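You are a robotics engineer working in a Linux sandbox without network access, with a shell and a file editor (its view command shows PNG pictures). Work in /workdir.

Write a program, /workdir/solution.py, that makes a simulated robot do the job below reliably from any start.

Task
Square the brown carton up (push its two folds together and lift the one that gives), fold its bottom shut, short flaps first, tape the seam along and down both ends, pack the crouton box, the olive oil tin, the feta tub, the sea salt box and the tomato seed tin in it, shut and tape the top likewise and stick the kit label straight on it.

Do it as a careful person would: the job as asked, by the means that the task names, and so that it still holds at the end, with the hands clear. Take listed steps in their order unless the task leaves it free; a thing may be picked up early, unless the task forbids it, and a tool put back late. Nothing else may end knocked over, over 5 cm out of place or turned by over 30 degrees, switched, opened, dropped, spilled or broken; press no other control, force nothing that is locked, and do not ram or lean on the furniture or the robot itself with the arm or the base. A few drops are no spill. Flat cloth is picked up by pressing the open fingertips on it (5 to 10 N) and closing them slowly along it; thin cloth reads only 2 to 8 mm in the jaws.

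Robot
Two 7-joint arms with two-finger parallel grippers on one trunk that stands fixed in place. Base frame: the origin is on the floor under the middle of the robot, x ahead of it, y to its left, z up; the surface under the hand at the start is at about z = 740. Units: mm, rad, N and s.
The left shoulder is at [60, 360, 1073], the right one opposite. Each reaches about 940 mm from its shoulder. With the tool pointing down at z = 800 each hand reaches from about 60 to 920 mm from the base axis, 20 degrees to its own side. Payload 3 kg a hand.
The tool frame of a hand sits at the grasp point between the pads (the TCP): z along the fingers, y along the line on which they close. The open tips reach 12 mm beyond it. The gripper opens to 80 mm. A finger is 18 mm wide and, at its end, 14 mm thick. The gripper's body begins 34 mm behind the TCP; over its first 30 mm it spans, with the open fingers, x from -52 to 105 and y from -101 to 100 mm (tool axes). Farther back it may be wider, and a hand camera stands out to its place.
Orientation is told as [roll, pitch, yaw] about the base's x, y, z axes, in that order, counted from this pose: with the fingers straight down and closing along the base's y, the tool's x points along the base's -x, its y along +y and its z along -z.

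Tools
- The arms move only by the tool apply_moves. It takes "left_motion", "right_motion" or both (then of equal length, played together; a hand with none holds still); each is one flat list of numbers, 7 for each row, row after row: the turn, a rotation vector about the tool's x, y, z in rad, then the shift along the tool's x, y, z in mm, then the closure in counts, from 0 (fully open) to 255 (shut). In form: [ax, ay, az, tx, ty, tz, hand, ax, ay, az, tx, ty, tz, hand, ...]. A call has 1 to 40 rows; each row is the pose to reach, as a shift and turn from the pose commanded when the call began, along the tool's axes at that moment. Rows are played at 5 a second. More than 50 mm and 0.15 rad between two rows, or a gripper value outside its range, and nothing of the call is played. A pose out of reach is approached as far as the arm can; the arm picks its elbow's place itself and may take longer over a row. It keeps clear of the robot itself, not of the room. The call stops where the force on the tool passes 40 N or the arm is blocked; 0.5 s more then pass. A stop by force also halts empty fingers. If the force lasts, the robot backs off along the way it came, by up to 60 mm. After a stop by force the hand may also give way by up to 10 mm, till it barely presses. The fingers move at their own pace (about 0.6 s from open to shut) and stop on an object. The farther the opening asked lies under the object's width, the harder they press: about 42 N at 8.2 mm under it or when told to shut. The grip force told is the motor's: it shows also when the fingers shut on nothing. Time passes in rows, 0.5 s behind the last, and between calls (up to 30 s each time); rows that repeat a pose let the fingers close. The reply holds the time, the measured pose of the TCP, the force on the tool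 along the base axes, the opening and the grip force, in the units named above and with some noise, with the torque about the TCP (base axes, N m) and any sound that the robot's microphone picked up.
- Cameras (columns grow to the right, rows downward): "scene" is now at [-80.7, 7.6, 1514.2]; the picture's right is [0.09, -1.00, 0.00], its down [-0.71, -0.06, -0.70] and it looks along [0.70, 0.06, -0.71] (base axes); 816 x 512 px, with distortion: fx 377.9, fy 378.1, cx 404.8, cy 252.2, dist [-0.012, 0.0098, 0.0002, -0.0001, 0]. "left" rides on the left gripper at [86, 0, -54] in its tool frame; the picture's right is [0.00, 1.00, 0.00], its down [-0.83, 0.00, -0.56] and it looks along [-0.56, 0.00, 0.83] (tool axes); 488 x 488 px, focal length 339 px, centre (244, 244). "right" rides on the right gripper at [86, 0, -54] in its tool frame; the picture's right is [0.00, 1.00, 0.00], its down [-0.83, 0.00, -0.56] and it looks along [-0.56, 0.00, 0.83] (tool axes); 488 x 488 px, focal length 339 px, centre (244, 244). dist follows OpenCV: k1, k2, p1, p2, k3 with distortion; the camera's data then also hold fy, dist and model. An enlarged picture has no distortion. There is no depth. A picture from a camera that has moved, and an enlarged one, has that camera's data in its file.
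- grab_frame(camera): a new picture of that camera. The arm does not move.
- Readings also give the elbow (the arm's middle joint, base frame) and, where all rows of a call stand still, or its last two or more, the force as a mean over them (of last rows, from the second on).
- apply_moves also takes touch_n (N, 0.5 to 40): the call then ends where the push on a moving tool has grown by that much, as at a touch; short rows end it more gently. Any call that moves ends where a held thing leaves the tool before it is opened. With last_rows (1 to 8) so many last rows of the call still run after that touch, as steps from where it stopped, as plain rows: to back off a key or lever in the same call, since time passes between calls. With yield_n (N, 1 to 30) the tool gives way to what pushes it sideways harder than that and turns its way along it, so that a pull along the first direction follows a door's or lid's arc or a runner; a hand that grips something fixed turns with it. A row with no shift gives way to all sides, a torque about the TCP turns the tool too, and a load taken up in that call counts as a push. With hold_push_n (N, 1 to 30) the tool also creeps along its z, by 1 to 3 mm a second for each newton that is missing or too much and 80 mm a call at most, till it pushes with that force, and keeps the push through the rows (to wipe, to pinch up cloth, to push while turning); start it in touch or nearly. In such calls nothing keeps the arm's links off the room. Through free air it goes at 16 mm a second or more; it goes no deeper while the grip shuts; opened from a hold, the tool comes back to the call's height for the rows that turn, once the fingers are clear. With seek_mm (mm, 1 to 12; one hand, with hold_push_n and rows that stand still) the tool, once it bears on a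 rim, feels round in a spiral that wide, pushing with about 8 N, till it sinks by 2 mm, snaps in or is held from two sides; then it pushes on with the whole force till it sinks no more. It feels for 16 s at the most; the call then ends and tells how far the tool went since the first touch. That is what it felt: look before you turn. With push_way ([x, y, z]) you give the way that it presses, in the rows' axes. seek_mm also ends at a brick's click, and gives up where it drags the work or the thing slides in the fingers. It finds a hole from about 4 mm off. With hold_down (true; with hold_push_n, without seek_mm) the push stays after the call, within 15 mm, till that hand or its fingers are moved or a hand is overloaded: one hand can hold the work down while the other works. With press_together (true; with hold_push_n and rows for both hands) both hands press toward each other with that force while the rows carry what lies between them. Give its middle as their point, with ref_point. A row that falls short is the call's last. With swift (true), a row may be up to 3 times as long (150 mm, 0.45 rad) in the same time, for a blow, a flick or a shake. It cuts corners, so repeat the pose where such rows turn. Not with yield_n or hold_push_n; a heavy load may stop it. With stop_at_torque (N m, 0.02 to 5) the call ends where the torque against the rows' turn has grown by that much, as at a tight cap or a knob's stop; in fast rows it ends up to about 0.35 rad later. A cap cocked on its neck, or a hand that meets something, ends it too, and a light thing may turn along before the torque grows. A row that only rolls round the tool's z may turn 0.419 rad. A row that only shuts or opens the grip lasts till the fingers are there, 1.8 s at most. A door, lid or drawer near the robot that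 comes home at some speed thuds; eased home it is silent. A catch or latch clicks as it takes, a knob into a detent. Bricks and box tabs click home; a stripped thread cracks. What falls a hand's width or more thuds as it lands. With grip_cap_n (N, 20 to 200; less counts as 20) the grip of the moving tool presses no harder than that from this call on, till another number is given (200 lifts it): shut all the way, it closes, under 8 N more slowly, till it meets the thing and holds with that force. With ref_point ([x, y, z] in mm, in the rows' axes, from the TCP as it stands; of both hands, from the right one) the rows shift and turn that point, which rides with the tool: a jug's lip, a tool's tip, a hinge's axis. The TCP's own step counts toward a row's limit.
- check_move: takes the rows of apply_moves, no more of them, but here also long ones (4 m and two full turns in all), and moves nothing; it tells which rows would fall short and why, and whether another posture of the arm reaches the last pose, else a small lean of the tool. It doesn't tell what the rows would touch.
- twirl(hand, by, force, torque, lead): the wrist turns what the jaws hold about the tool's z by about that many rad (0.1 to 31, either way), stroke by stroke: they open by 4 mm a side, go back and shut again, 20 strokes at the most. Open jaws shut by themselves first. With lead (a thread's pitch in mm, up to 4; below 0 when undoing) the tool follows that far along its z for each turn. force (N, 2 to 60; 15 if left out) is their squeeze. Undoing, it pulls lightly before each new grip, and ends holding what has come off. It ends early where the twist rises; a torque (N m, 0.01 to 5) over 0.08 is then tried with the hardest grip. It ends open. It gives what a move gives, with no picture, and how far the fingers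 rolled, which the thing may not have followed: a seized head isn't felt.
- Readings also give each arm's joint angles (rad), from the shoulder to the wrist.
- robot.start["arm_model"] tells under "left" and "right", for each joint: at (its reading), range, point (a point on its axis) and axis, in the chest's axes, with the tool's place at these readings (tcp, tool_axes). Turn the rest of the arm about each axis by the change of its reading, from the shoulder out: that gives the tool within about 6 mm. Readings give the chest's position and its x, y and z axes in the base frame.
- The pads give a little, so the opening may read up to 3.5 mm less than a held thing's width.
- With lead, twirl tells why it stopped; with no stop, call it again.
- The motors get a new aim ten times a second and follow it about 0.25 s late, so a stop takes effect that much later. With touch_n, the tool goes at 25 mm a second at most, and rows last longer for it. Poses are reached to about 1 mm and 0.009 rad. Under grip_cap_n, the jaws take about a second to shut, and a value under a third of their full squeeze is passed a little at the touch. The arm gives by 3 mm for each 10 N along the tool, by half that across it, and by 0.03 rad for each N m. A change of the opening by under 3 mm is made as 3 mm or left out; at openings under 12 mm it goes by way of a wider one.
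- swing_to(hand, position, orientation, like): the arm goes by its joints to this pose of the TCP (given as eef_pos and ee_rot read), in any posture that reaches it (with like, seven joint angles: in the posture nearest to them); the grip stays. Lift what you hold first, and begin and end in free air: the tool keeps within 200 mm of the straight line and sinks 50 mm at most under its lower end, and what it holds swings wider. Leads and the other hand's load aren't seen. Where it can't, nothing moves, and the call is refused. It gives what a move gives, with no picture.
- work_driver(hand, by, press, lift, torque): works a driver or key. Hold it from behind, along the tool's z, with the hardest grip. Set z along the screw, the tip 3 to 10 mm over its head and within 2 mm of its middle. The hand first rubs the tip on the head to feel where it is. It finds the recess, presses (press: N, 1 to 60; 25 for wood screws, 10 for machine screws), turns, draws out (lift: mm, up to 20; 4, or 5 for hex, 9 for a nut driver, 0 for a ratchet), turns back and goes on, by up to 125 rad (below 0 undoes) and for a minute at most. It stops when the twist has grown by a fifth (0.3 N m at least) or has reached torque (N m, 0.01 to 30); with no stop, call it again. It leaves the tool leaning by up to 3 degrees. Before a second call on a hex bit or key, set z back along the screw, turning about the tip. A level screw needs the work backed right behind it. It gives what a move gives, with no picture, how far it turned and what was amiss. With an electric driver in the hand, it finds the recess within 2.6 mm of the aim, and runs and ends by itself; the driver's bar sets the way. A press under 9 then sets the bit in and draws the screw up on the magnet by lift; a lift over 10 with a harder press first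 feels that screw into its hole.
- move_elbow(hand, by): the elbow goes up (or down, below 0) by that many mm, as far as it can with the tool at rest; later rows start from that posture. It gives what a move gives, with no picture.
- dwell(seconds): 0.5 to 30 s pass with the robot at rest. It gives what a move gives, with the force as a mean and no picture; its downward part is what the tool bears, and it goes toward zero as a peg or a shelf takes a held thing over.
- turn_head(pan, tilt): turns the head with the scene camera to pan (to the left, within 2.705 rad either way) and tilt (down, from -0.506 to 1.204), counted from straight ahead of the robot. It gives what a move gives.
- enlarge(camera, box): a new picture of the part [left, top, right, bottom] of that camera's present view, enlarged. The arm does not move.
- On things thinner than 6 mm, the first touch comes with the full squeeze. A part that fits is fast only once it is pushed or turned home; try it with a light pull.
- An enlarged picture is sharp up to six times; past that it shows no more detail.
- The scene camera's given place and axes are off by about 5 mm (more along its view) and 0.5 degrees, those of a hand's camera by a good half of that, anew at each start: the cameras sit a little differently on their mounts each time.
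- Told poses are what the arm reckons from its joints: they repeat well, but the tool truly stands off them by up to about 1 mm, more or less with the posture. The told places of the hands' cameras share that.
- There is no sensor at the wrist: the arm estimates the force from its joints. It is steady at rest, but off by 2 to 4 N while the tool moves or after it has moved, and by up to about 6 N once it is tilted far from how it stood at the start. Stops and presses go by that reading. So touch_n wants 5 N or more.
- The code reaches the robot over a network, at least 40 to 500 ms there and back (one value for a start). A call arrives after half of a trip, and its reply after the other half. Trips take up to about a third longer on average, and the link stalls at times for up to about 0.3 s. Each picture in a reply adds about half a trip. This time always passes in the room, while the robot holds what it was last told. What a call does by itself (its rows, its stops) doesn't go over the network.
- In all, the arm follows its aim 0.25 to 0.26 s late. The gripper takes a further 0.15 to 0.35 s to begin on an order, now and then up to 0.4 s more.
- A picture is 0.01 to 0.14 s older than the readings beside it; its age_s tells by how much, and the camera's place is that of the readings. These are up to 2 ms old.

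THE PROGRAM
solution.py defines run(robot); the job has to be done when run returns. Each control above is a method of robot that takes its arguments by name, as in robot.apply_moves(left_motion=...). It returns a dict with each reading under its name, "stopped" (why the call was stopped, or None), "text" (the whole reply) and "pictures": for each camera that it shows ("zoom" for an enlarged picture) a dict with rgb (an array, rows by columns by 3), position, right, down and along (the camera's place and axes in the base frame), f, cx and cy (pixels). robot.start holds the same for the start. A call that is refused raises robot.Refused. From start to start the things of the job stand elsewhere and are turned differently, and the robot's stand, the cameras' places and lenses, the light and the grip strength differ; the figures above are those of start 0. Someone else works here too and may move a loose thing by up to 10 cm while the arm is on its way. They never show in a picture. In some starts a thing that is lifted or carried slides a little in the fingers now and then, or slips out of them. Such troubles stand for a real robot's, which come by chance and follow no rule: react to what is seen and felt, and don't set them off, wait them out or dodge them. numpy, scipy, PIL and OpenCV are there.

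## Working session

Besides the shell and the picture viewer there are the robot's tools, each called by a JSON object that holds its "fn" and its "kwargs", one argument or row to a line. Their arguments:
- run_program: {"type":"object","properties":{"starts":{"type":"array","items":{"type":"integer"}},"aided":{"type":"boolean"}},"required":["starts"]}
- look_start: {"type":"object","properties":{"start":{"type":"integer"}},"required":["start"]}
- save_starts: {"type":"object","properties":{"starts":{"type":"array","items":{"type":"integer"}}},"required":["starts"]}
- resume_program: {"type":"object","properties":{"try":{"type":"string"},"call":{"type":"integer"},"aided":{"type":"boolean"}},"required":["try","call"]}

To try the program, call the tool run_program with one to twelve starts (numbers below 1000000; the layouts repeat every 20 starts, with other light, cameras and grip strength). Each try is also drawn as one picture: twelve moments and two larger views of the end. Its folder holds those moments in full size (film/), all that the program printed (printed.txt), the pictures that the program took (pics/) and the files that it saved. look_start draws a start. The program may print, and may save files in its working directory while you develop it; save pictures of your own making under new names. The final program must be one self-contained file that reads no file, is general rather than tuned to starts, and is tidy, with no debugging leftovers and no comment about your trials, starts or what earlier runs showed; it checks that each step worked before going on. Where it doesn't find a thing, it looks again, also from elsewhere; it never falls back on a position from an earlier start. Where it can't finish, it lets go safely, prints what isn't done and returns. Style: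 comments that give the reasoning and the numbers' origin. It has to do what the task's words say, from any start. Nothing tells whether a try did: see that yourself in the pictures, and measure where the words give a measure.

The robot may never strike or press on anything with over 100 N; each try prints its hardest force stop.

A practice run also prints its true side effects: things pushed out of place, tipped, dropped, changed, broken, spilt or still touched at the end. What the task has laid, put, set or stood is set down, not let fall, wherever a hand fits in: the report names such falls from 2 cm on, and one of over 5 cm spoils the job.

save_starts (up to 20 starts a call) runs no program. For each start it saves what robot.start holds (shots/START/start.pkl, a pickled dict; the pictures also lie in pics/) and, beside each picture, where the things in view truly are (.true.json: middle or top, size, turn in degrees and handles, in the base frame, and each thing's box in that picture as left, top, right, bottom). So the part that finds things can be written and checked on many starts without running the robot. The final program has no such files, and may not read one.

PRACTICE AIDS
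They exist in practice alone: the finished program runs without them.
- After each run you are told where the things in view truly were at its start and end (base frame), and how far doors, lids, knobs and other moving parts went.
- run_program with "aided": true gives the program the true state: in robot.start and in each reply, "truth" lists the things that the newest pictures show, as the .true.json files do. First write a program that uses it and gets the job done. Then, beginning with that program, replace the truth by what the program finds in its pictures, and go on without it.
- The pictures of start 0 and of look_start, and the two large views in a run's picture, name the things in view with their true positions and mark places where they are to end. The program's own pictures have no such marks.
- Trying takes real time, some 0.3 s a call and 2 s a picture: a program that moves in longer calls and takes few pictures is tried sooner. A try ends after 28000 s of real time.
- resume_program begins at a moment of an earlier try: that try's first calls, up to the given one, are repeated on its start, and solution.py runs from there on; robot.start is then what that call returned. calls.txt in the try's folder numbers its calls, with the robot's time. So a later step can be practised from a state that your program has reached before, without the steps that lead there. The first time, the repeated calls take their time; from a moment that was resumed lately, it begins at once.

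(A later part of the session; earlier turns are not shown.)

View /workdir/runs/112_start14/film.png

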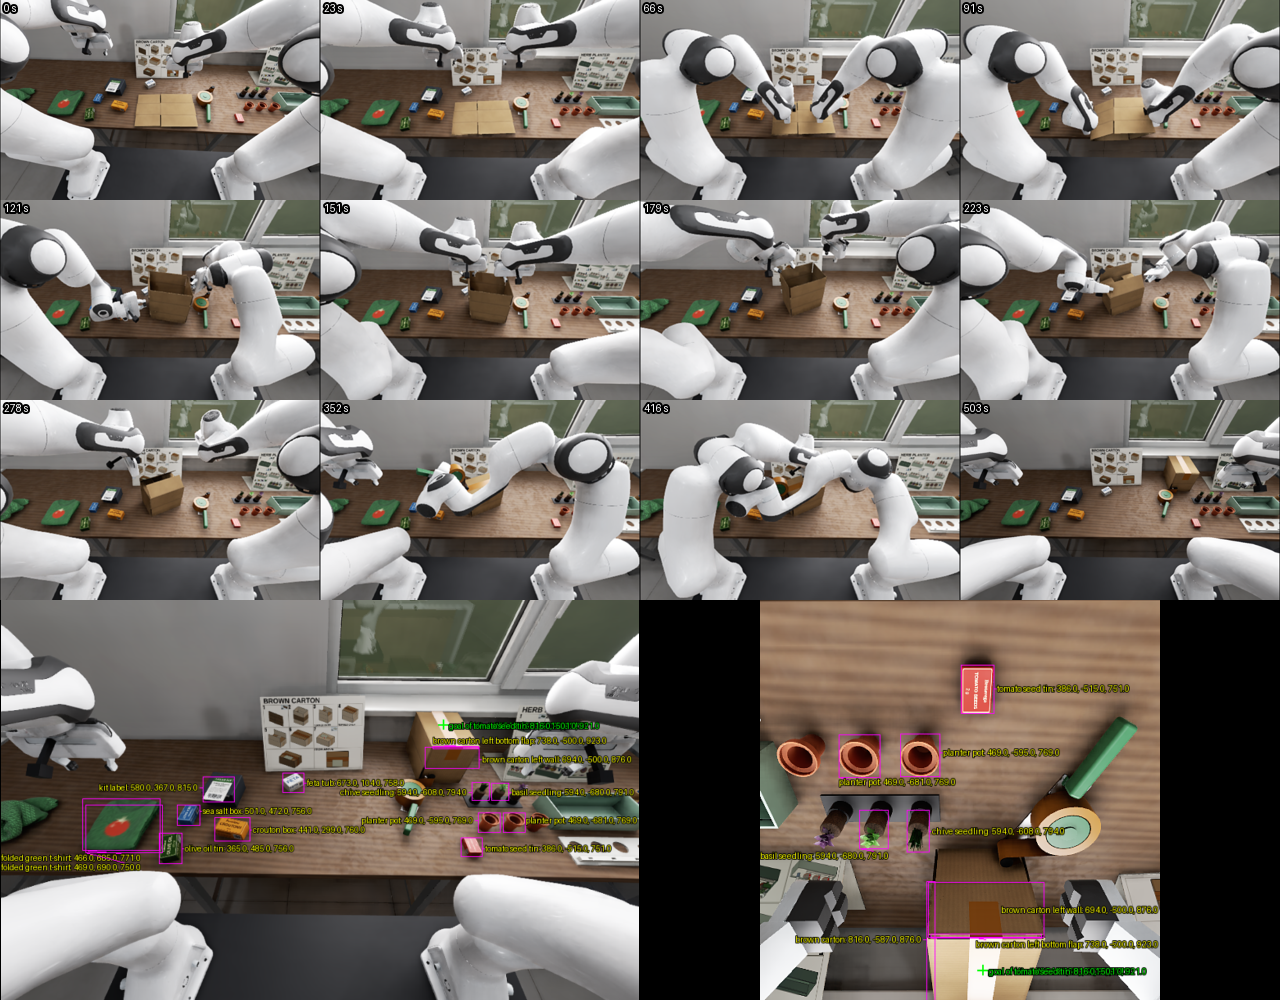

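```bash
cd /workdir && ls && wc -l src/*.py && cat src/67_tape.py
```

```text
dev
final_v100.py.bak
pics
py
runs
shots
solution.py
src
start0
sv
x
    88 src/00_head.py
    45 src/05_box.py
   210 src/10_arm.py
   204 src/20_move.py
   168 src/30_view.py
    89 src/32_fit.py
   376 src/35_find.py
    43 src/38_eyes.py
   321 src/40_steps.py
   259 src/45_plan.py
   231 src/50_job.py
   131 src/55_goods.py
   116 src/60_erect.py
    69 src/65_shut.py
   379 src/67_tape.py
   127 src/70_pack.py
    82 src/75_label.py
    44 src/90_run.py
  2982 total


# ---------------------------------------------------------------------------------------------
# Taping

def views_round(job, spot):
    """Pictures of a spot from the head and from all sides that the nearer hand can get to."""
    hand = 'left' if spot[1] > 0 else 'right'
    job.stand_by(OTHER[hand])
    views, toward = [job.eyes.scene(near(spot, 260), TABLE + 200)], spot - MIRROR[hand] @ SHOULDER
    for turned in (90, 30, -30, -90):
        # The camera then sees the spot in the middle of what the fingers leave free.
        frame = rz(np.degrees(np.arctan2(toward[1], toward[0])) + turned)
        step = np.r_[spot[:2], TABLE + 340] - 60 * frame[:, 0], frame @ DOWN, 80
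        if margin([ANYWHERE, job.room.wall(), *job.blocks()], **{hand: [step]}) > 0:
            with contextlib.suppress(Stopped):
                job.go(ANYWHERE, job.room.wall(), **{hand: [step]})
                views.append(job.eyes.hand(hand))
    if hand == 'left':
        job.stand_by(hand)
    return views


def find_lost_gun(job):
    """From afar the gun's green handle can be made out, but not how it lies; so go and look at it from close by.

    Each try takes new pictures, as a gun that lies on its back can creep on over the table.
    """
    area, examined = (job.room.front - 100, job.room.front + 670, -760, 400), []
    for look in (STAND_BY,) + FURTHER_LOOKS:
        job.go(ANYWHERE, aside=True, **{h: [above(*look, hand=h)] for h in HANDS})
        views = job.overview(170) + [job.eyes.hand(h) for h in HANDS]
        guesses = [(gun_middle(gun), score) for gun, score in gun_guesses(views, area, job.blocks())]
        if not guesses:
            continue
        spot = max(guesses, key=lambda g: g[1] * 0.6 ** sum(norm(g[0] - old) < 150 for old in examined))[0]
        examined.append(spot)
        note('glimpse', _f(spot), '%.2f' % guesses[0][1])  # DEV
        views = views_round(job, spot)
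        gun = find_fallen_gun(views, np.clip(near(spot, 260), -900, area[1]), job.blocks())
        if gun:
            return job.put('tape gun', gun)
    raise Unfinished('cannot find the tape gun')


def gun_is_there(job, hand):
    """Look at the gun again from close by; tells whether it is still about where it was seen."""
    if lies_flat(job.seen['tape gun']):
        return job.look('tape gun', [hand]) < 25
    views = [job.eyes.hand(hand), job.eyes.scene(near(job.room.things['tape gun'][0].centre, 210))]
    gun = job.seen['tape gun']
    for spread in ((9, 9, 3, 5, 3, 4), (4, 4, 3, 5, 3, 3)):
        gun, quality = fit_gun(gun, views, job.blocks('tape gun'), spread)
    note('refit gun q%.2f' % quality)  # DEV
    if quality < 0.4:
        job.remove('tape gun')
        return False
    job.put('tape gun', gun)
    return True


def round_gun(grip, gun):
    """The open hand at a grip. A grip is told in the gun's axes, with the gun's width there as its opening."""
    return shifted(placed(grip, *gun), 0, grip[2] + 24)


def way_to(step):
    return [shifted(back(step, 70), 60 * Z), back(step, 70), step]


def grasp_gun(job, hand, grip):
    """Tells whether the gun is in the hand."""
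    def step():
        return round_gun(grip, job.seen['tape gun'])

    arms = job.arms
    try:
        job.go(**{hand: way_to(step())[::2]})
        if not gun_is_there(job, hand):
            return False
        arms.move(25, **{hand: [back(step(), 70), back(step(), 30)]})
        touched = arms.move(touch=10, **{hand: [step()]})
    except Stopped as why:  # close to its shoulder the arm keeps more room than its geometry tells
        note('missed', hand, str(why)[:60])  # DEV
        job.missed.append((hand, step()))
        job.withdraw(str(why))
        job.stand_by(hand)
        return False
    if not touched:
        arms.jaws(cap=200, **{hand: 0})
        if abs(arms.opening(hand) - grip[2]) < 5:
            balls = np.c_[(GUN_BALLS[:, :3] - grip[0]) @ grip[1], GUN_BALLS[:, 3]]
            job.hold(hand, 'tape gun', shifted(grip, 0, 0), balls)
            if not job.gun_taken:  # it goes back to where it is first taken, in case someone has moved it
                job.gun_home, job.gun_taken = job.seen['tape gun'], True
            arms.nudge(**{hand: 30 * Z})
            arms.nudge(25, **{hand: 80 * Z})
            return True
        arms.jaws(**{hand: step()[2]})
    arms.move(25, **{hand: [back(step(), 70)]})
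    return False


def missed_before(job, hand, grip):
    step = round_gun(grip, job.seen['tape gun'])
    return any(h == hand and np.less(distance(step, missed), (15, 0.15)).all() for h, missed in job.missed)


def can_grip(job, hand, grip):
    """Whether the hand has room for this grip on the gun as it lies, and the arm can get there."""
    step, blocks = round_gun(grip, job.seen['tape gun']), job.blocks('tape gun') + [job.room.wall()]
    return (not missed_before(job, hand, grip) and gap_to(blocks, *way_to(step)) > 5
            and hand_points(step)[:, 2].min() > TABLE + 2 and margin(blocks, **{hand: way_to(step)}) > -0.04)


def fallen_grips(lies):
    """Grips on the handle of a gun that lies rolled by so many quarters."""
    upright, unmoved = rx(-90 * lies), (np.zeros(3), np.eye(3))
    grips = [(HANDLE.at((x, 0, 0)) + 3 * upright[:, 2], upright @ ry(lean) @ DOWN @ rz(turned), 32 if lies % 2 else 22)
             for x in (36, 10) for lean in (0, -25, 25) for turned in (0, 180)]  # the plate reaches to 50
    return [grip for grip in grips if gap_to(gun_boxes(*unmoved), round_gun(grip, unmoved)) > 3]


def plan_carrying(job, hand, grip, roll):
    """A place near its home where the gun can be set down rolled by so much, and the steps there."""
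    def way(place):
        return [placed(s, place * (1, 1, 0), rz(place[2])) for s in (shifted(step, 130 * Z), step, away)]

    gun = on_table(np.zeros(2), ry(10 * (roll != 0)) @ rx(roll))  # nose down, to give the hand room
    step = shifted(placed(grip, *gun), 0, 70)
    step = shifted(step, Z * max(0, TABLE + 8 - hand_points(step)[:, 2].min()))
    # From level jaws the handle would be taken along on the lower finger, so those turn down as they leave.
    away = back((step[0], rx(-70 * (roll == -95)) @ step[1], 70), 60)
    flat = on_table(np.zeros(2), np.eye(3))
    zone = underside([step, away, *way_to(round_gun(GUN_GRIP, flat))], gun_boxes(*gun) + gun_boxes(*flat))
    home = Box(job.gun_home[0] + job.gun_home[1] @ HANDLE.centre, job.gun_home[1], (0, 0, 0))
    offsets = grid_of(range(-120, 241, 30), range(-120, 421, 30), range(-180, 180, 20))
    places = np.r_[home.centre[:2], home.yaw()] + offsets
    low = spread_out(zone[zone[:, 2] < TABLE + 120][::10], places)[..., :2]
    nearest = spread_out(gun[0] + GUN_BALLS[1:4, :3] @ gun[1].T, places)[..., 0].min(1)
    edge = max(job.room.front + 40, 320) + 100 * (roll == -95)  # set on its edge, it rolls on by up to 80 mm
    cost = (0.3 * norm(offsets) + 20 * np.maximum(0, edge - nearest)
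            + 10 * np.maximum(0, 30 - cKDTree(job.clutter[:, :2]).query(low)[0].min(1)))
    choice = job.round_about('tape gun').choose(places, cost, zone, lambda p: margin(**{hand: way(p)}))
    return choice, grip, way(choice.place)


def carry_gun(job):
    """Bring a fallen gun toward its home, and tip it from its back on its edge or from there on its plate.

    Tells whether there is a way to do that.
    """
    arms, frame = job.arms, job.seen['tape gun'][1]
    sides = [lies for lies in (0, 1, 3, 2) if (frame @ rx(-90 * lies))[2, 2] > cos(65)]
    for lies, hand in itertools.product(sides, dict.fromkeys(['right', hand_for(job.room.things['tape gun'][0])])):
        roll = (0, 42, -95, -42)[lies]  # past its balance, which is at rolls of 54, -70 and -111 degrees
        grips = [grip for grip in fallen_grips(lies) if can_grip(job, hand, grip)]
        plans = [plan for plan in (plan_carrying(job, hand, grip, roll) for grip in grips[:4]) if plan[0].cost < 600]
        note('carry gun', hand, lies, [(round(p[0].cost), _f(p[0].place), p[0].hinder) for p in plans])  # DEV
        if plans:
            break
    else:
        return False
    choice, grip, (high, step, away) = min(plans, key=lambda plan: plan[0].cost)
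    clear_for(job, choice)
    if grasp_gun(job, hand, grip):
        arms.lift(TABLE + 200, hand)  # held behind its weight, the gun may nod
        job.go(**{hand: [shifted(s, 0, 0) for s in (high, step, away)]})
        arms.move(20, **{hand: [shifted(step, 30 * Z, 0)]})
        arms.move(6, touch=9, **{hand: [shifted(step, 0, 0)]})
        job.let_go(hand, 70)
        arms.ease(**{hand: [shifted(away, arms.aim[hand][0] - step[0])]})
        arms.ease(25, **{hand: [shifted(arms.aim[hand], 90 * Z)]})
    return True


def push_gun_over(job):
    """A gun on its edge would roll away if it were drawn. Pushed at the top of its roll, it falls on its plate."""
    arms, middle = job.arms, job.room.things['tape gun'][0].centre
    hand, way = hand_for(job.room.things['tape gun'][0]), -unit(job.seen['tape gun'][1][:, 2] * (1, 1, 0))
    pushes = [[(middle + 35 * Z - 55 * way, axes(way * sin(lean) - Z * cos(lean), way) @ rz(turned), 12)]
              for lean in (25, 45) for turned in range(0, 360, 45)]
    step = easiest(hand, pushes, job.blocks() + [job.room.wall()])[0]
    high = shifted(back(step, 50), 50 * Z)
    note('push gun over', _f(step[0]), _f(step[1][:, 2], 1), '%.0f' % gap_to(job.blocks(), step))  # DEV
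    job.go(**{hand: [high, step]})
    if gun_is_there(job, hand):
        job.remove('tape gun')
        arms.move(**{hand: [back(step, 50), step]})
        arms.move(6, **{hand: [shifted(step, 75 * way)]})
        arms.ease(25, **{hand: [step, high]})


def drag_gun(job):
    """Draw a gun that cannot be grasped by the top of its roll to where there is more room."""
    boxes, room = gun_boxes(*job.seen['tape gun']), job.round_about('tape gun')
    points, middle = np.concatenate([skin(box) for box in boxes]), boxes[0].centre
    top = np.r_[middle[:2], max(top_of(box) for box in boxes[:5]) + 12]
    hand = hand_for(boxes[0])

    def worth(by):
        reach = norm((middle + by - MIRROR[hand] @ SHOULDER)[:2])
        return (sum(min(room.gap(points + by * part), 70) for part in (0.3, 0.6, 1))
                - np.interp(reach, (200, 520, 650, 1000), (160, 0, 65, 1300))  # far out, the hand cannot turn freely
                - 3 * max(0, job.room.front + 90 - (middle + by)[0]) - 3 * max(0, abs((middle + by)[1]) - 460))

    by = max((rz(a) @ (110, 0, 0) for a in range(0, 360, 15)), key=worth)
    presses = [(top, rz(yaw) @ ry(lean) @ DOWN, 12) for lean in (0, -20) for yaw in range(-180, 180, 15)]
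    path = easiest(hand, [[p, shifted(p, by)] for p in presses], room.blocks() + [room.wall()])
    note('drag gun', _f(top), _f(by))  # DEV
    job.go(**{hand: [shifted(path[0], 110 * Z)] + path})
    job.remove('tape gun')
    drag(job.arms, 12, **{hand: path})


def take_gun(job):
    for _ in range(16):
        if 'tape gun' not in job.room.things:
            job.find_again('tape gun')
        note('gun', _f(job.seen['tape gun'][0] + job.seen['tape gun'][1] @ (-141.5, 49.5, 0)), _f(Rotation.from_matrix(job.seen['tape gun'][1]).as_euler('xyz', degrees=True)), 'true', *[_P.truth['green tape gun'][k] for k in ('centre', 'yaw', 'tilt')])  # DEV
        # At its home the gun is taken even where the hand brushes the carton, which is measured afterwards.
        at_home = not job.gun_taken or np.less(distance(job.seen['tape gun'], job.gun_home), (15, 0.1)).all()
        if lies_flat(job.seen['tape gun']) and (at_home and not missed_before(job, 'right', GUN_GRIP)
                                                or can_grip(job, 'right', GUN_GRIP)):
            if grasp_gun(job, 'right', GUN_GRIP):
                return
            continue
        job.gun_taken = True
        if not carry_gun(job):
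            (push_gun_over if abs(job.seen['tape gun'][1][2, 2]) < 0.6 else drag_gun)(job)
    raise Unfinished('cannot pick up the tape gun')


def put_gun_back(job):
    arms = job.arms
    if 'right' not in job.held:
        take_gun(job)
    step = placed(job.grip['right'], *job.gun_home)
    job.go(right=[shifted(step, 110 * Z), step])
    arms.move(25, right=[shifted(step, 40 * Z)])
    arms.move(6, right=[shifted(step, 8 * Z)])  # a gun that has tipped in the jaws lands 20 mm early
    arms.move(CREEP, right=[shifted(step, Z)])
    job.let_go('right', 42)
    job.put('tape gun', job.gun_home)
    arms.ease(25, right=[back(arms.aim['right'], 60), shifted(back(arms.aim['right'], 60), 60 * Z)])


def slide_back(job):
    """Take a carton that has been pushed off its place by its end walls, and bring it back."""
    def grip(place, gap, up=0):
        return wall_grip(np.r_[place[:2], c.origin[2] - 45 + up], place[2], roll, gap, tilt)

    arms, c, goal = job.arms, job.look_at_carton(job.carton), job.work_place
    now, blocks, options = np.r_[c.xy, c.yaw], job.room.blocks(), []
    for roll, tilt in ((0, -12), (0, -35), (180, 12), (180, 35)):  # any steeper, the fingers slip
        way = pair([grip(now, 18, 110), grip(now, 18), grip(goal, 18)])
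        options.append((min(margin(blocks, **way), gap_to(blocks, *way['left'], *way['right']) / 50), roll, tilt, way))
    _, roll, tilt, way = max(options, key=lambda option: option[0])
    note('slide back', _f(now), _f(goal), [(round(o[0], 2), *o[1:3]) for o in options])  # DEV
    job.go(**way)
    arms.move(25, **pair([grip(now, 18, 20)]))
    arms.move(**pair([grip(now, 12), grip(now, 6)]))
    arms.move(CREEP, **pair([grip(now, -3.3), grip(now, -3.3, 5)]))
    arms.move(**pair([grip(goal, -3.3, 5)]))
    job.carton = Carton(goal[:2], goal[2], c.bottom_up, c.skew, c.flaps, c.taped)
    arms.move(CREEP, **pair([grip(goal, -3.3), grip(goal, 6)]))
    arms.move(25, **pair([grip(goal, 18), grip(goal, 30, 130)]))
    job.look_at_carton(job.carton)


def lay_tape(job):
    """Run the gun up the right end, along the seam and down the left end, and cut the tape."""
    def hold(c):
        """The left hand shuts both flaps with its open jaws, which leave the tape's lane free."""
        return [c.fingers_on(1, 0, 62, height, 64, 50) for height in (120, 60, 0)]

    def gun(y, height, angle):
        return placed(job.grip['right'], *c.gun(y, height, angle))

    def roller():
        """Where the roller is aimed: along the seam, and above the top."""
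        return ((gun_at(arms.aim['right'], job.grip['right'])[0] - c.origin) @ c.frame - 7.5 * Z)[1:]

    def tell(tag):  # DEV
        note(tag, _f(roller(), 1), 'F', _f(arms.force('right') @ c.frame), 'T', _f(arms.reading['right_torque'] @ c.frame, 1), '|', _f(arms.force('left') @ c.frame), arms.heard.count('rip'), 'snap' in arms.heard)  # DEV

    arms = job.arms
    if 'right' not in job.held:
        if job.off_place() > 30 and 'tape gun' in job.room.things:  # elsewhere the arms may have no room to cross
            slide_back(job)
        take_gun(job)
    c = job.come_to_carton(lambda c: {
        'right': [placed(job.grip['right'], *c.gun(*way)) for way in [(-175, 80, 5)] + TAPE_WAY], 'left': hold(c)})
    if job.off_place() > 30:
        put_gun_back(job)
        raise Stopped('the carton does not stay in its place')
    grip = find_gun_grip(job.views, arms.pose('right'), job.grip['right'])
    if grip is None:
        put_gun_back(job)
        raise Stopped('the gun does not sit right in the jaws')
    job.grip['right'] = grip
    true_gun()  # DEV
    arms.move(20, left=hold(c)[1:2])
    free = {'left': arms.force('left')}
    arms.move(7, left=hold(c)[2:])
    if not arms.press(20, 14, free, left=-Z):
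        raise Stopped('the carton is not under the hand')
    tell('held')  # DEV
    arms.move(25, right=[gun(-175, 80, 5), gun(-170, -45, 5)])
    arms.move(right=[gun(-150, -45, 5), gun(-144, -45, 5)])
    # The roller, 12 mm in radius, presses with about 6 N when aimed 7 mm too deep. The arm's reading of
    # the force is too rough to go by alone; but the tape rips when it sticks, which it does from 4 N on.
    free, arms.heard = {'right': arms.force('right')}, ''
    for wall in range(-131, -118, 2):
        stuck = 'rip' in arms.heard
        arms.move(CREEP, right=[gun(wall, -45, 5)])
        if stuck:
            break
    tell('wall')  # DEV
    if 'rip' not in arms.heard:
        raise Stopped('the tape does not stick')
    corner = [gun(-END + (END + wall) * cos(a), -3 + 12.5 * sin(a), 5) for a in (0, 20, 45, 70, 90)]
    arms.move(6, right=corner + [gun(-105, 9.5, 5)])
    tell('corner')  # DEV
    arms.press(7, 6, free, right=-Z)
    top = roller()[1]
    tell('top')  # DEV
    arms.move(right=[gun(-20, top, 5)])
    # 100 mm of tape hold the flaps down.
    arms.nudge(6, left=12 * Z)
    arms.ease(FAST, left=[shifted(arms.aim['left'], c.frame @ (0, 110, 110))])
    job.stand_by('left')
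    arms.move(right=[gun(112, top, 5)])
    tell('end')  # DEV
    # To roll down the end the gun must trail far over, and the left hand must hold the carton again.
    arms.move(right=[gun(112, 24, 5)] + [gun(112, 24, angle) for angle in np.linspace(5, -58, 9)])
    holds = [c.steadying(height) for height in (70, 0, -8)]
    job.go(left=holds)
    arms.move(20, left=[shifted(holds[1], 10 * Z)])
    free = {'left': arms.force('left')}
    arms.move(CREEP, left=[holds[1]])
    arms.press(18, 11, free, left=-Z)
    tell('held')  # DEV
    # Pressed on while it rounds this corner, the roller would hook behind it.
    arms.move(5, right=[gun(118, 14, -58)] + [gun(END + 16 * sin(a), 16 * cos(a), -58) for a in (0, 30, 60, 90)]
              + [gun(END + 17, -14, -58)])
    # Pushed down the wall ahead of the hand, it would dig in and shove the carton. So it presses step by step.
    wall, deepest = END + 9, END + 1
    for height in (-14, -32, -47, -52, -TAIL):
        arms.move(6, right=[gun(wall + 9, roller()[1], -58), gun(wall + 9, height, -58)])
        arms.heard = ''
        for y in np.arange(wall + 1.5, deepest, -1.5):
            arms.move(CREEP, right=[gun(y, height, -58)])
            if 'rip' in arms.heard:
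                wall, deepest = y, y - 3.5
                break
        tell('wall')  # DEV
    wall = roller()[0]
    for angle in range(-48, -27, 4):  # tipped up, the gun sets its blade on the tape
        arms.move(right=[gun(wall, -TAIL, angle)])
        if 'snap' in arms.heard:
            break
    tell(angle)  # DEV
    job.carton = c.with_flaps(SHUT, True)
    arms.move(right=[gun(150, -TAIL, angle)])
    arms.ease(25, right=[gun(150, -50, -55), gun(148, 35, -55)], left=[shifted(holds[0], 30 * Z)])
    job.stand_by('left')
    arms.ease(30, right=[gun(100, 45, -50), gun(60, 45, 5), gun(-175, 70, 5)])


def tape(job):
    for _ in range(3):
        job.attempt(lay_tape)
        job.attempt(put_gun_back)
        c = job.look_at_carton(job.carton)
        DEBUG[:] = [0]; note('taped', _f(taped_share(job.views, c), 2), _f([d.min() for d in DEBUG[1:]], 2)); DEBUG.clear()  # DEV
        if c.taped and taped_share(job.views, c).min() > 0.7:
            return
    raise Unfinished('the tape does not hold all along')
```

```bash
cd /workdir && cat src/00_head.py src/10_arm.py
```

```text
"""Erect, tape, pack and label the brown carton with two arms.

Units are mm, N and degrees unless a name says otherwise. A pose is (position, axes) in the base
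frame; a step of a path is (position, axes, jaw opening).
"""
import contextlib
import functools
import itertools

import cv2
import numpy as np
from scipy import ndimage
from scipy.optimize import least_squares
from scipy.sparse import coo_matrix
from scipy.sparse.csgraph import connected_components
from scipy.spatial import cKDTree
from scipy.spatial.distance import cdist
from scipy.spatial.transform import Rotation

HANDS = ('left', 'right')
SIDE = {'left': 1, 'right': -1}
OTHER = {'left': 'right', 'right': 'left'}
TABLE = 740.0
X, Y, Z = np.eye(3)
DOWN = np.diag([-1.0, 1.0, -1.0])  # tool axes at roll = pitch = yaw = 0


class Unfinished(Exception):
    """A step did not work and cannot be put right."""


def sin(a):
    return np.sin(np.radians(a))


def cos(a):
    return np.cos(np.radians(a))


def turn(axis, a):
    """Rotation by a about base axis 0, 1 or 2; a may be an array."""
    i, j = (axis + 1) % 3, (axis + 2) % 3
    m = np.zeros(np.shape(a) + (3, 3))
    m[..., axis, axis] = 1
    m[..., i, i] = m[..., j, j] = cos(a)
    m[..., j, i] = sin(a)
    m[..., i, j] = -sin(a)
    return m


def rx(a):
    return turn(0, a)


def ry(a):
    return turn(1, a)


def rz(a):
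    return turn(2, a)


def norm(v):
    return np.linalg.norm(v, axis=-1)


def unit(v):
    v = np.asarray(v, float)
    return v / norm(v)[..., None]


def wrap(a, period=360):
    return (a + period / 2) % period - period / 2


def axes(z, x):
    """Tool axes with the fingers along z and the camera toward x."""
    z = unit(z)
    x = unit(np.asarray(x, float) - z * np.dot(x, z))
    return np.c_[x, np.cross(z, x), z]


def rotvec(m):
    return Rotation.from_matrix(m).as_rotvec()


def rotmat(v):
    return Rotation.from_rotvec(v).as_matrix()


# ---------------------------------------------------------------------------------------------
# The arms' geometry. It is that of the right arm with all joints at 0, as the arm model of the
# robot tells it; the left arm is its mirror image. Joint angles are in rad.

LIMITS = np.array([[-2.86, 2.86], [-1.73, 1.73], [-2.86, 2.86], [0.1, 3.04], [-2.86, 2.86], [-0.58, 3.12],
                   [-3.65, 2.08]])
EASY = np.array([0.3, 0.2, 0.1, 2.0, 0, 1.2, 0])  # elbow up, forearm not twisted
SHOULDER = np.array([60, -360, 1073.0])
UPPER_ARM, FOREARM, WRIST = np.array([[82.5, 0, 316], [-82.5, 0, 384], [-88, 0, 207.1]])
MIRROR = {'left': np.diag([1.0, -1, 1]), 'right': np.eye(3)}

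# The hand in its tool axes, as the robot's description and the pictures show it.
HAND_BOXES = [Box((0, 0, -71), np.eye(3), (44, 202, 74)),      # body
              Box((-41, 0, -61), np.eye(3), (22, 34, 38)),     # the black box on its back
              Box((89, 0, -63), np.eye(3), (32, 32, 34)),      # camera
              Box((48, 0, -66), np.eye(3), (52, 16, 20))]      # the camera's stalk
HAND_BALLS = np.array([[0, 0, -5, 22], [0, 40, -15, 27], [0, -40, -15, 27], [0, 72, -70, 46], [0, -72, -70, 46],
                       [-5, 0, -68, 52], [89, 0, -63, 28]], float)


def skin(box, pitch=14):
    """Points on the faces of a block."""
    p = np.stack(np.meshgrid(*[np.linspace(-1, 1, int(2 * h / pitch) + 2) for h in box.half]), -1).reshape(-1, 3)
    return box.at(p[np.abs(p).max(1) == 1] * box.half)


HAND_SKIN = np.concatenate([skin(b) for b in HAND_BOXES])


def finger(opening, side):
    """A finger is 18 wide; it is 14 thick at its tip and flares to 26."""
    return np.array([(x, side * (opening / 2 + y * thick), z) for z, thick in ((12, 14), (-6, 20), (-25, 26), (-34, 26))
                     for x in (-9, 9) for y in (0, 1)])


def hand_points(step):
    p, r, opening = step
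    return p + np.concatenate([HAND_SKIN, finger(opening, 1), finger(opening, -1)]) @ r.T


def link_axes(q):
    a = np.degrees(q)
    upper = rz(a[..., 0]) @ ry(a[..., 1]) @ rz(a[..., 2])
    fore = upper @ ry(a[..., 3])
    rolled = fore @ rz(a[..., 4])
    wrist = rolled @ ry(a[..., 5])
    return upper, fore, rolled, wrist, wrist @ rz(a[..., 6])


def tool_pose(q, hand):
    upper, fore, _, wrist, tool = link_axes(q)
    m = MIRROR[hand]
    return (SHOULDER + upper @ UPPER_ARM + fore @ FOREARM + wrist @ WRIST) @ m, m @ tool @ m


def postures(step, hand):
    """Joint angles that reach a pose: four in closed form for each angle of the last joint."""
    m, q7 = MIRROR[hand], np.arange(LIMITS[6, 0] + 0.03, LIMITS[6, 1], 0.04)
    wrist = m @ step[1] @ m @ rz(-np.degrees(q7))
    w = m @ step[0] - SHOULDER - wrist @ WRIST
    a, b = norm(UPPER_ARM), norm(FOREARM)
    found = []
    with np.errstate(invalid='ignore'):
        q4 = (np.arccos(((w * w).sum(-1) - a * a - b * b) / (2 * a * b))
              + np.arctan2(UPPER_ARM[0], UPPER_ARM[2]) - np.arctan2(FOREARM[0], FOREARM[2]))
        u, v = FOREARM + UPPER_ARM @ ry(np.degrees(q4)), np.einsum('nji,nj->ni', wrist, w)
        for bend in (1, -1):
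            reach = bend * np.sqrt(u[:, 0] ** 2 - v[:, 1] ** 2)
            q5 = np.arctan2(0, u[:, 0]) - np.arctan2(v[:, 1], reach)
            q6 = np.arctan2(reach, u[:, 2]) - np.arctan2(v[:, 0], v[:, 2])
            upper = wrist @ ry(-np.degrees(q6)) @ rz(-np.degrees(q5)) @ ry(-np.degrees(q4))
            for s in (1, -1):
                found.append(np.stack([np.arctan2(s * upper[:, 1, 2], s * upper[:, 0, 2]),
                                       s * np.arccos(np.clip(upper[:, 2, 2], -1, 1)),
                                       np.arctan2(s * upper[:, 2, 1], -s * upper[:, 2, 0]), q4, q5, q6, q7], -1))
    middle = LIMITS.mean(1)
    q = middle + wrap(np.concatenate(found) - middle, 2 * np.pi)
    return q[joint_margin(q) > 0]


def joint_margin(q):
    return np.nan_to_num(np.minimum(q - LIMITS[:, 0], LIMITS[:, 1] - q).min(-1), nan=-1)


ARM_RADII = np.array([62, 62, 62, 58, 58, 60, 60, 52, 42, 42, 54, 54, 50, 48, 48, 48, 48], float)


def arm_balls(q, hand):
    """Middles of the balls (ARM_RADII) that cover upper arm, elbow, forearm and wrist."""
    upper, fore, rolled, wrist, _ = link_axes(q)
    elbow = SHOULDER + upper @ UPPER_ARM
    joint = elbow + fore @ FOREARM
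    parts = [(SHOULDER + 0 * elbow, upper, [(0, 0, 120), (0, 0, 190), (0, 0, 250)]),
             (elbow, upper, [(0, -55, 0), (0, 55, 0)]),
             (joint, rolled, [(0, 0, -290), (0, 0, -230), (0, 35, -170), (0, 80, -120), (0, 80, -70), (0, 40, 0),
                              (0, 76, 0), (0, 0, 0)]),
             (joint, wrist, [(-88, 0, t) for t in (-30, 3, 35, 70)])]
    return np.concatenate([o[..., None, :] + np.array(p, float) @ np.swapaxes(r, -1, -2) for o, r, p in parts],
                          -2) @ MIRROR[hand]


def all_balls(q, hand, load):
    """Middles and radii of the balls that cover the arm, the hand and its load (tool axes)."""
    p, r = tool_pose(q, hand)
    carried = np.r_[HAND_BALLS, load]
    return (np.concatenate([arm_balls(q, hand), p[..., None, :] + carried[:, :3] @ np.swapaxes(r, -1, -2)], -2),
            np.r_[ARM_RADII, carried[:, 3]])


def ball_gap(centres, radii, boxes, other=None):
    """The least room between the balls of an arm and the table, the robot and the blocks."""
    x, y, z = np.moveaxis(centres, -1, 0)
    # Toward the sides the table holds things up to 110 mm high that are not looked at.
    gap = z - TABLE - np.clip((np.abs(y) + radii - 560) * 1.5, 0, 110)
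    gap = np.minimum(gap, np.hypot(x + 110, y) - 90)  # trunk and head
    post = np.hypot(x - SHOULDER[0], np.abs(y) + SHOULDER[1]) - 72 + np.maximum(0, z - 1130)  # under the shoulders
    gap[..., 10:] = np.minimum(gap, post)[..., 10:]
    for box in boxes:
        gap = np.minimum(gap, box.distance(centres))
    if other is not None:
        gap = np.minimum(gap, (norm(centres[..., None, :] - other[0]) - other[1]).min(-1))
    gap = (gap - radii).min(-1)
    n = len(ARM_RADII)
    if len(radii) > n:  # the hand against its own upper arm
        own = norm(centres[..., n:, None, :] - centres[..., None, :7, :]) - radii[n:, None] - radii[:7]
        gap = np.minimum(gap, own.min((-1, -2)))
    return gap


def follow(path, hand, boxes=(), other=None):
    """The postures at the first step, the worst margin along the path from each, and those at its end.

    Like the robot, it takes each step with the least turn of the joints, and where one is at its limit
    it makes do with the others. The margin is the distance from the limits in rad, or the arm's room
    from the blocks and the other arm in units of 100 mm; it is below 0 where a step is missed.
    """
    m, first = MIRROR[hand], postures(path[0], hand)
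    q, worst = first, np.ones(len(first))
    for p, r, _ in path if len(first) else ():
        free = np.ones(q.shape, bool)
        for _ in range(3):
            upper, fore, rolled, wrist, tool = link_axes(q)
            elbow = SHOULDER + upper @ UPPER_ARM
            joint = elbow + fore @ FOREARM
            tip = joint + wrist @ WRIST
            about = np.stack([Z + 0 * tip, rz(np.degrees(q[:, 0]))[..., 1], upper[..., 2], upper[..., 1], fore[..., 2],
                              rolled[..., 1], wrist[..., 2]], 1)
            lever = tip[:, None] - np.stack([SHOULDER + 0 * tip] * 3 + [elbow, joint, joint, tip], 1)
            # 300 mm count as 1 rad.
            effect = np.concatenate([np.cross(about, lever) / 300, about], -1) * free[..., None]
            miss = np.c_[(m @ p - tip) / 300, rotvec(m @ r @ m @ np.swapaxes(tool, 1, 2))]
            damped = np.swapaxes(effect, 1, 2) @ effect + 1e-4 * np.eye(6)
            q = q + (effect @ np.linalg.solve(damped, miss[..., None]))[..., 0]
            free &= (q > LIMITS[:, 0]) & (q < LIMITS[:, 1])
            q = np.clip(q, *LIMITS.T)
        balls = arm_balls(q, hand)  # the last four lie on the tool's axis, in whichever posture
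        worst = np.minimum.reduce([worst, joint_margin(q), 0.4 - 20 * norm(miss),
                                   ball_gap(balls, ARM_RADII, (), other) / 100,
                                   ball_gap(balls[:, :-4], ARM_RADII[:-4], boxes) / 100])
    return first, worst, q


def posture_worth(q, margin):
    return np.minimum(margin, 0.3) + 2 * np.minimum(margin, 0.15) - 0.04 * norm(q - EASY)


def route(start, goal, gap, need):
    """Corners of a way through joint space that keeps this much room, or None."""
    rng = np.random.default_rng(need)
    ends = gap(np.array([start, goal]))

    def free(a, b):
        q = np.linspace(a, b, int(np.abs(b - a).max() / 0.04) + 2)
        # Near its ends the way cannot have more room than they have.
        least = np.minimum(ends[0] - 3 + 40 * np.abs(q - start).max(1), ends[1] - 3 + 40 * np.abs(q - goal).max(1))
        return (gap(q) >= np.minimum(need, least)).all()

    def nearby(count, *spreads):
        q = start + (goal - start) * rng.random((count, 1)) + rng.normal(0, rng.choice(spreads, (count, 1)), (count, 7))
        return np.clip(q, LIMITS[:, 0] + 0.1, LIMITS[:, 1] - 0.1)

    if free(start, goal):
        return [start, goal]
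    # One corner mostly does. The shortest ways, for the tool and for the joints, are tried first.
    corners = nearby(2000, 0.1, 0.2, 0.4)
    corners = corners[gap(corners) > need]
    length = sum(norm(tool_pose(corners, 'right')[0] - tool_pose(q, 'right')[0]) + 100 * norm(corners - q)
                 for q in (start, goal))
    for q in corners[length.argsort()[:400:2]]:
        if free(start, q) and free(q, goal):
            return [start, q, goal]
    trees = [[start]], [[goal]]  # else two trees grow till they meet; a branch is its whole way from the root
    for i, q in enumerate(nearby(4000, 0.3, 0.9)):
        mine, theirs = trees[i % 2], trees[1 - i % 2]
        branch = mine[norm(np.array([b[-1] for b in mine]) - q).argmin()]
        q = branch[-1] + (q - branch[-1]) * min(1, 0.8 / norm(q - branch[-1]))
        if not free(branch[-1], q):
            continue
        mine.append(branch + [q])
        rest = theirs[norm(np.array([b[-1] for b in theirs]) - q).argmin()]
        if free(q, rest[-1]):
            way = (mine[-1] + rest[::-1])[::1 - 2 * (i % 2)]
            corners, at = [start], 0
            while at < len(way) - 1:
                at = next(j for j in range(len(way) - 1, at, -1) if j == at + 1 or free(way[at], way[j]))
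                corners.append(way[at])
            return corners
    return None
```

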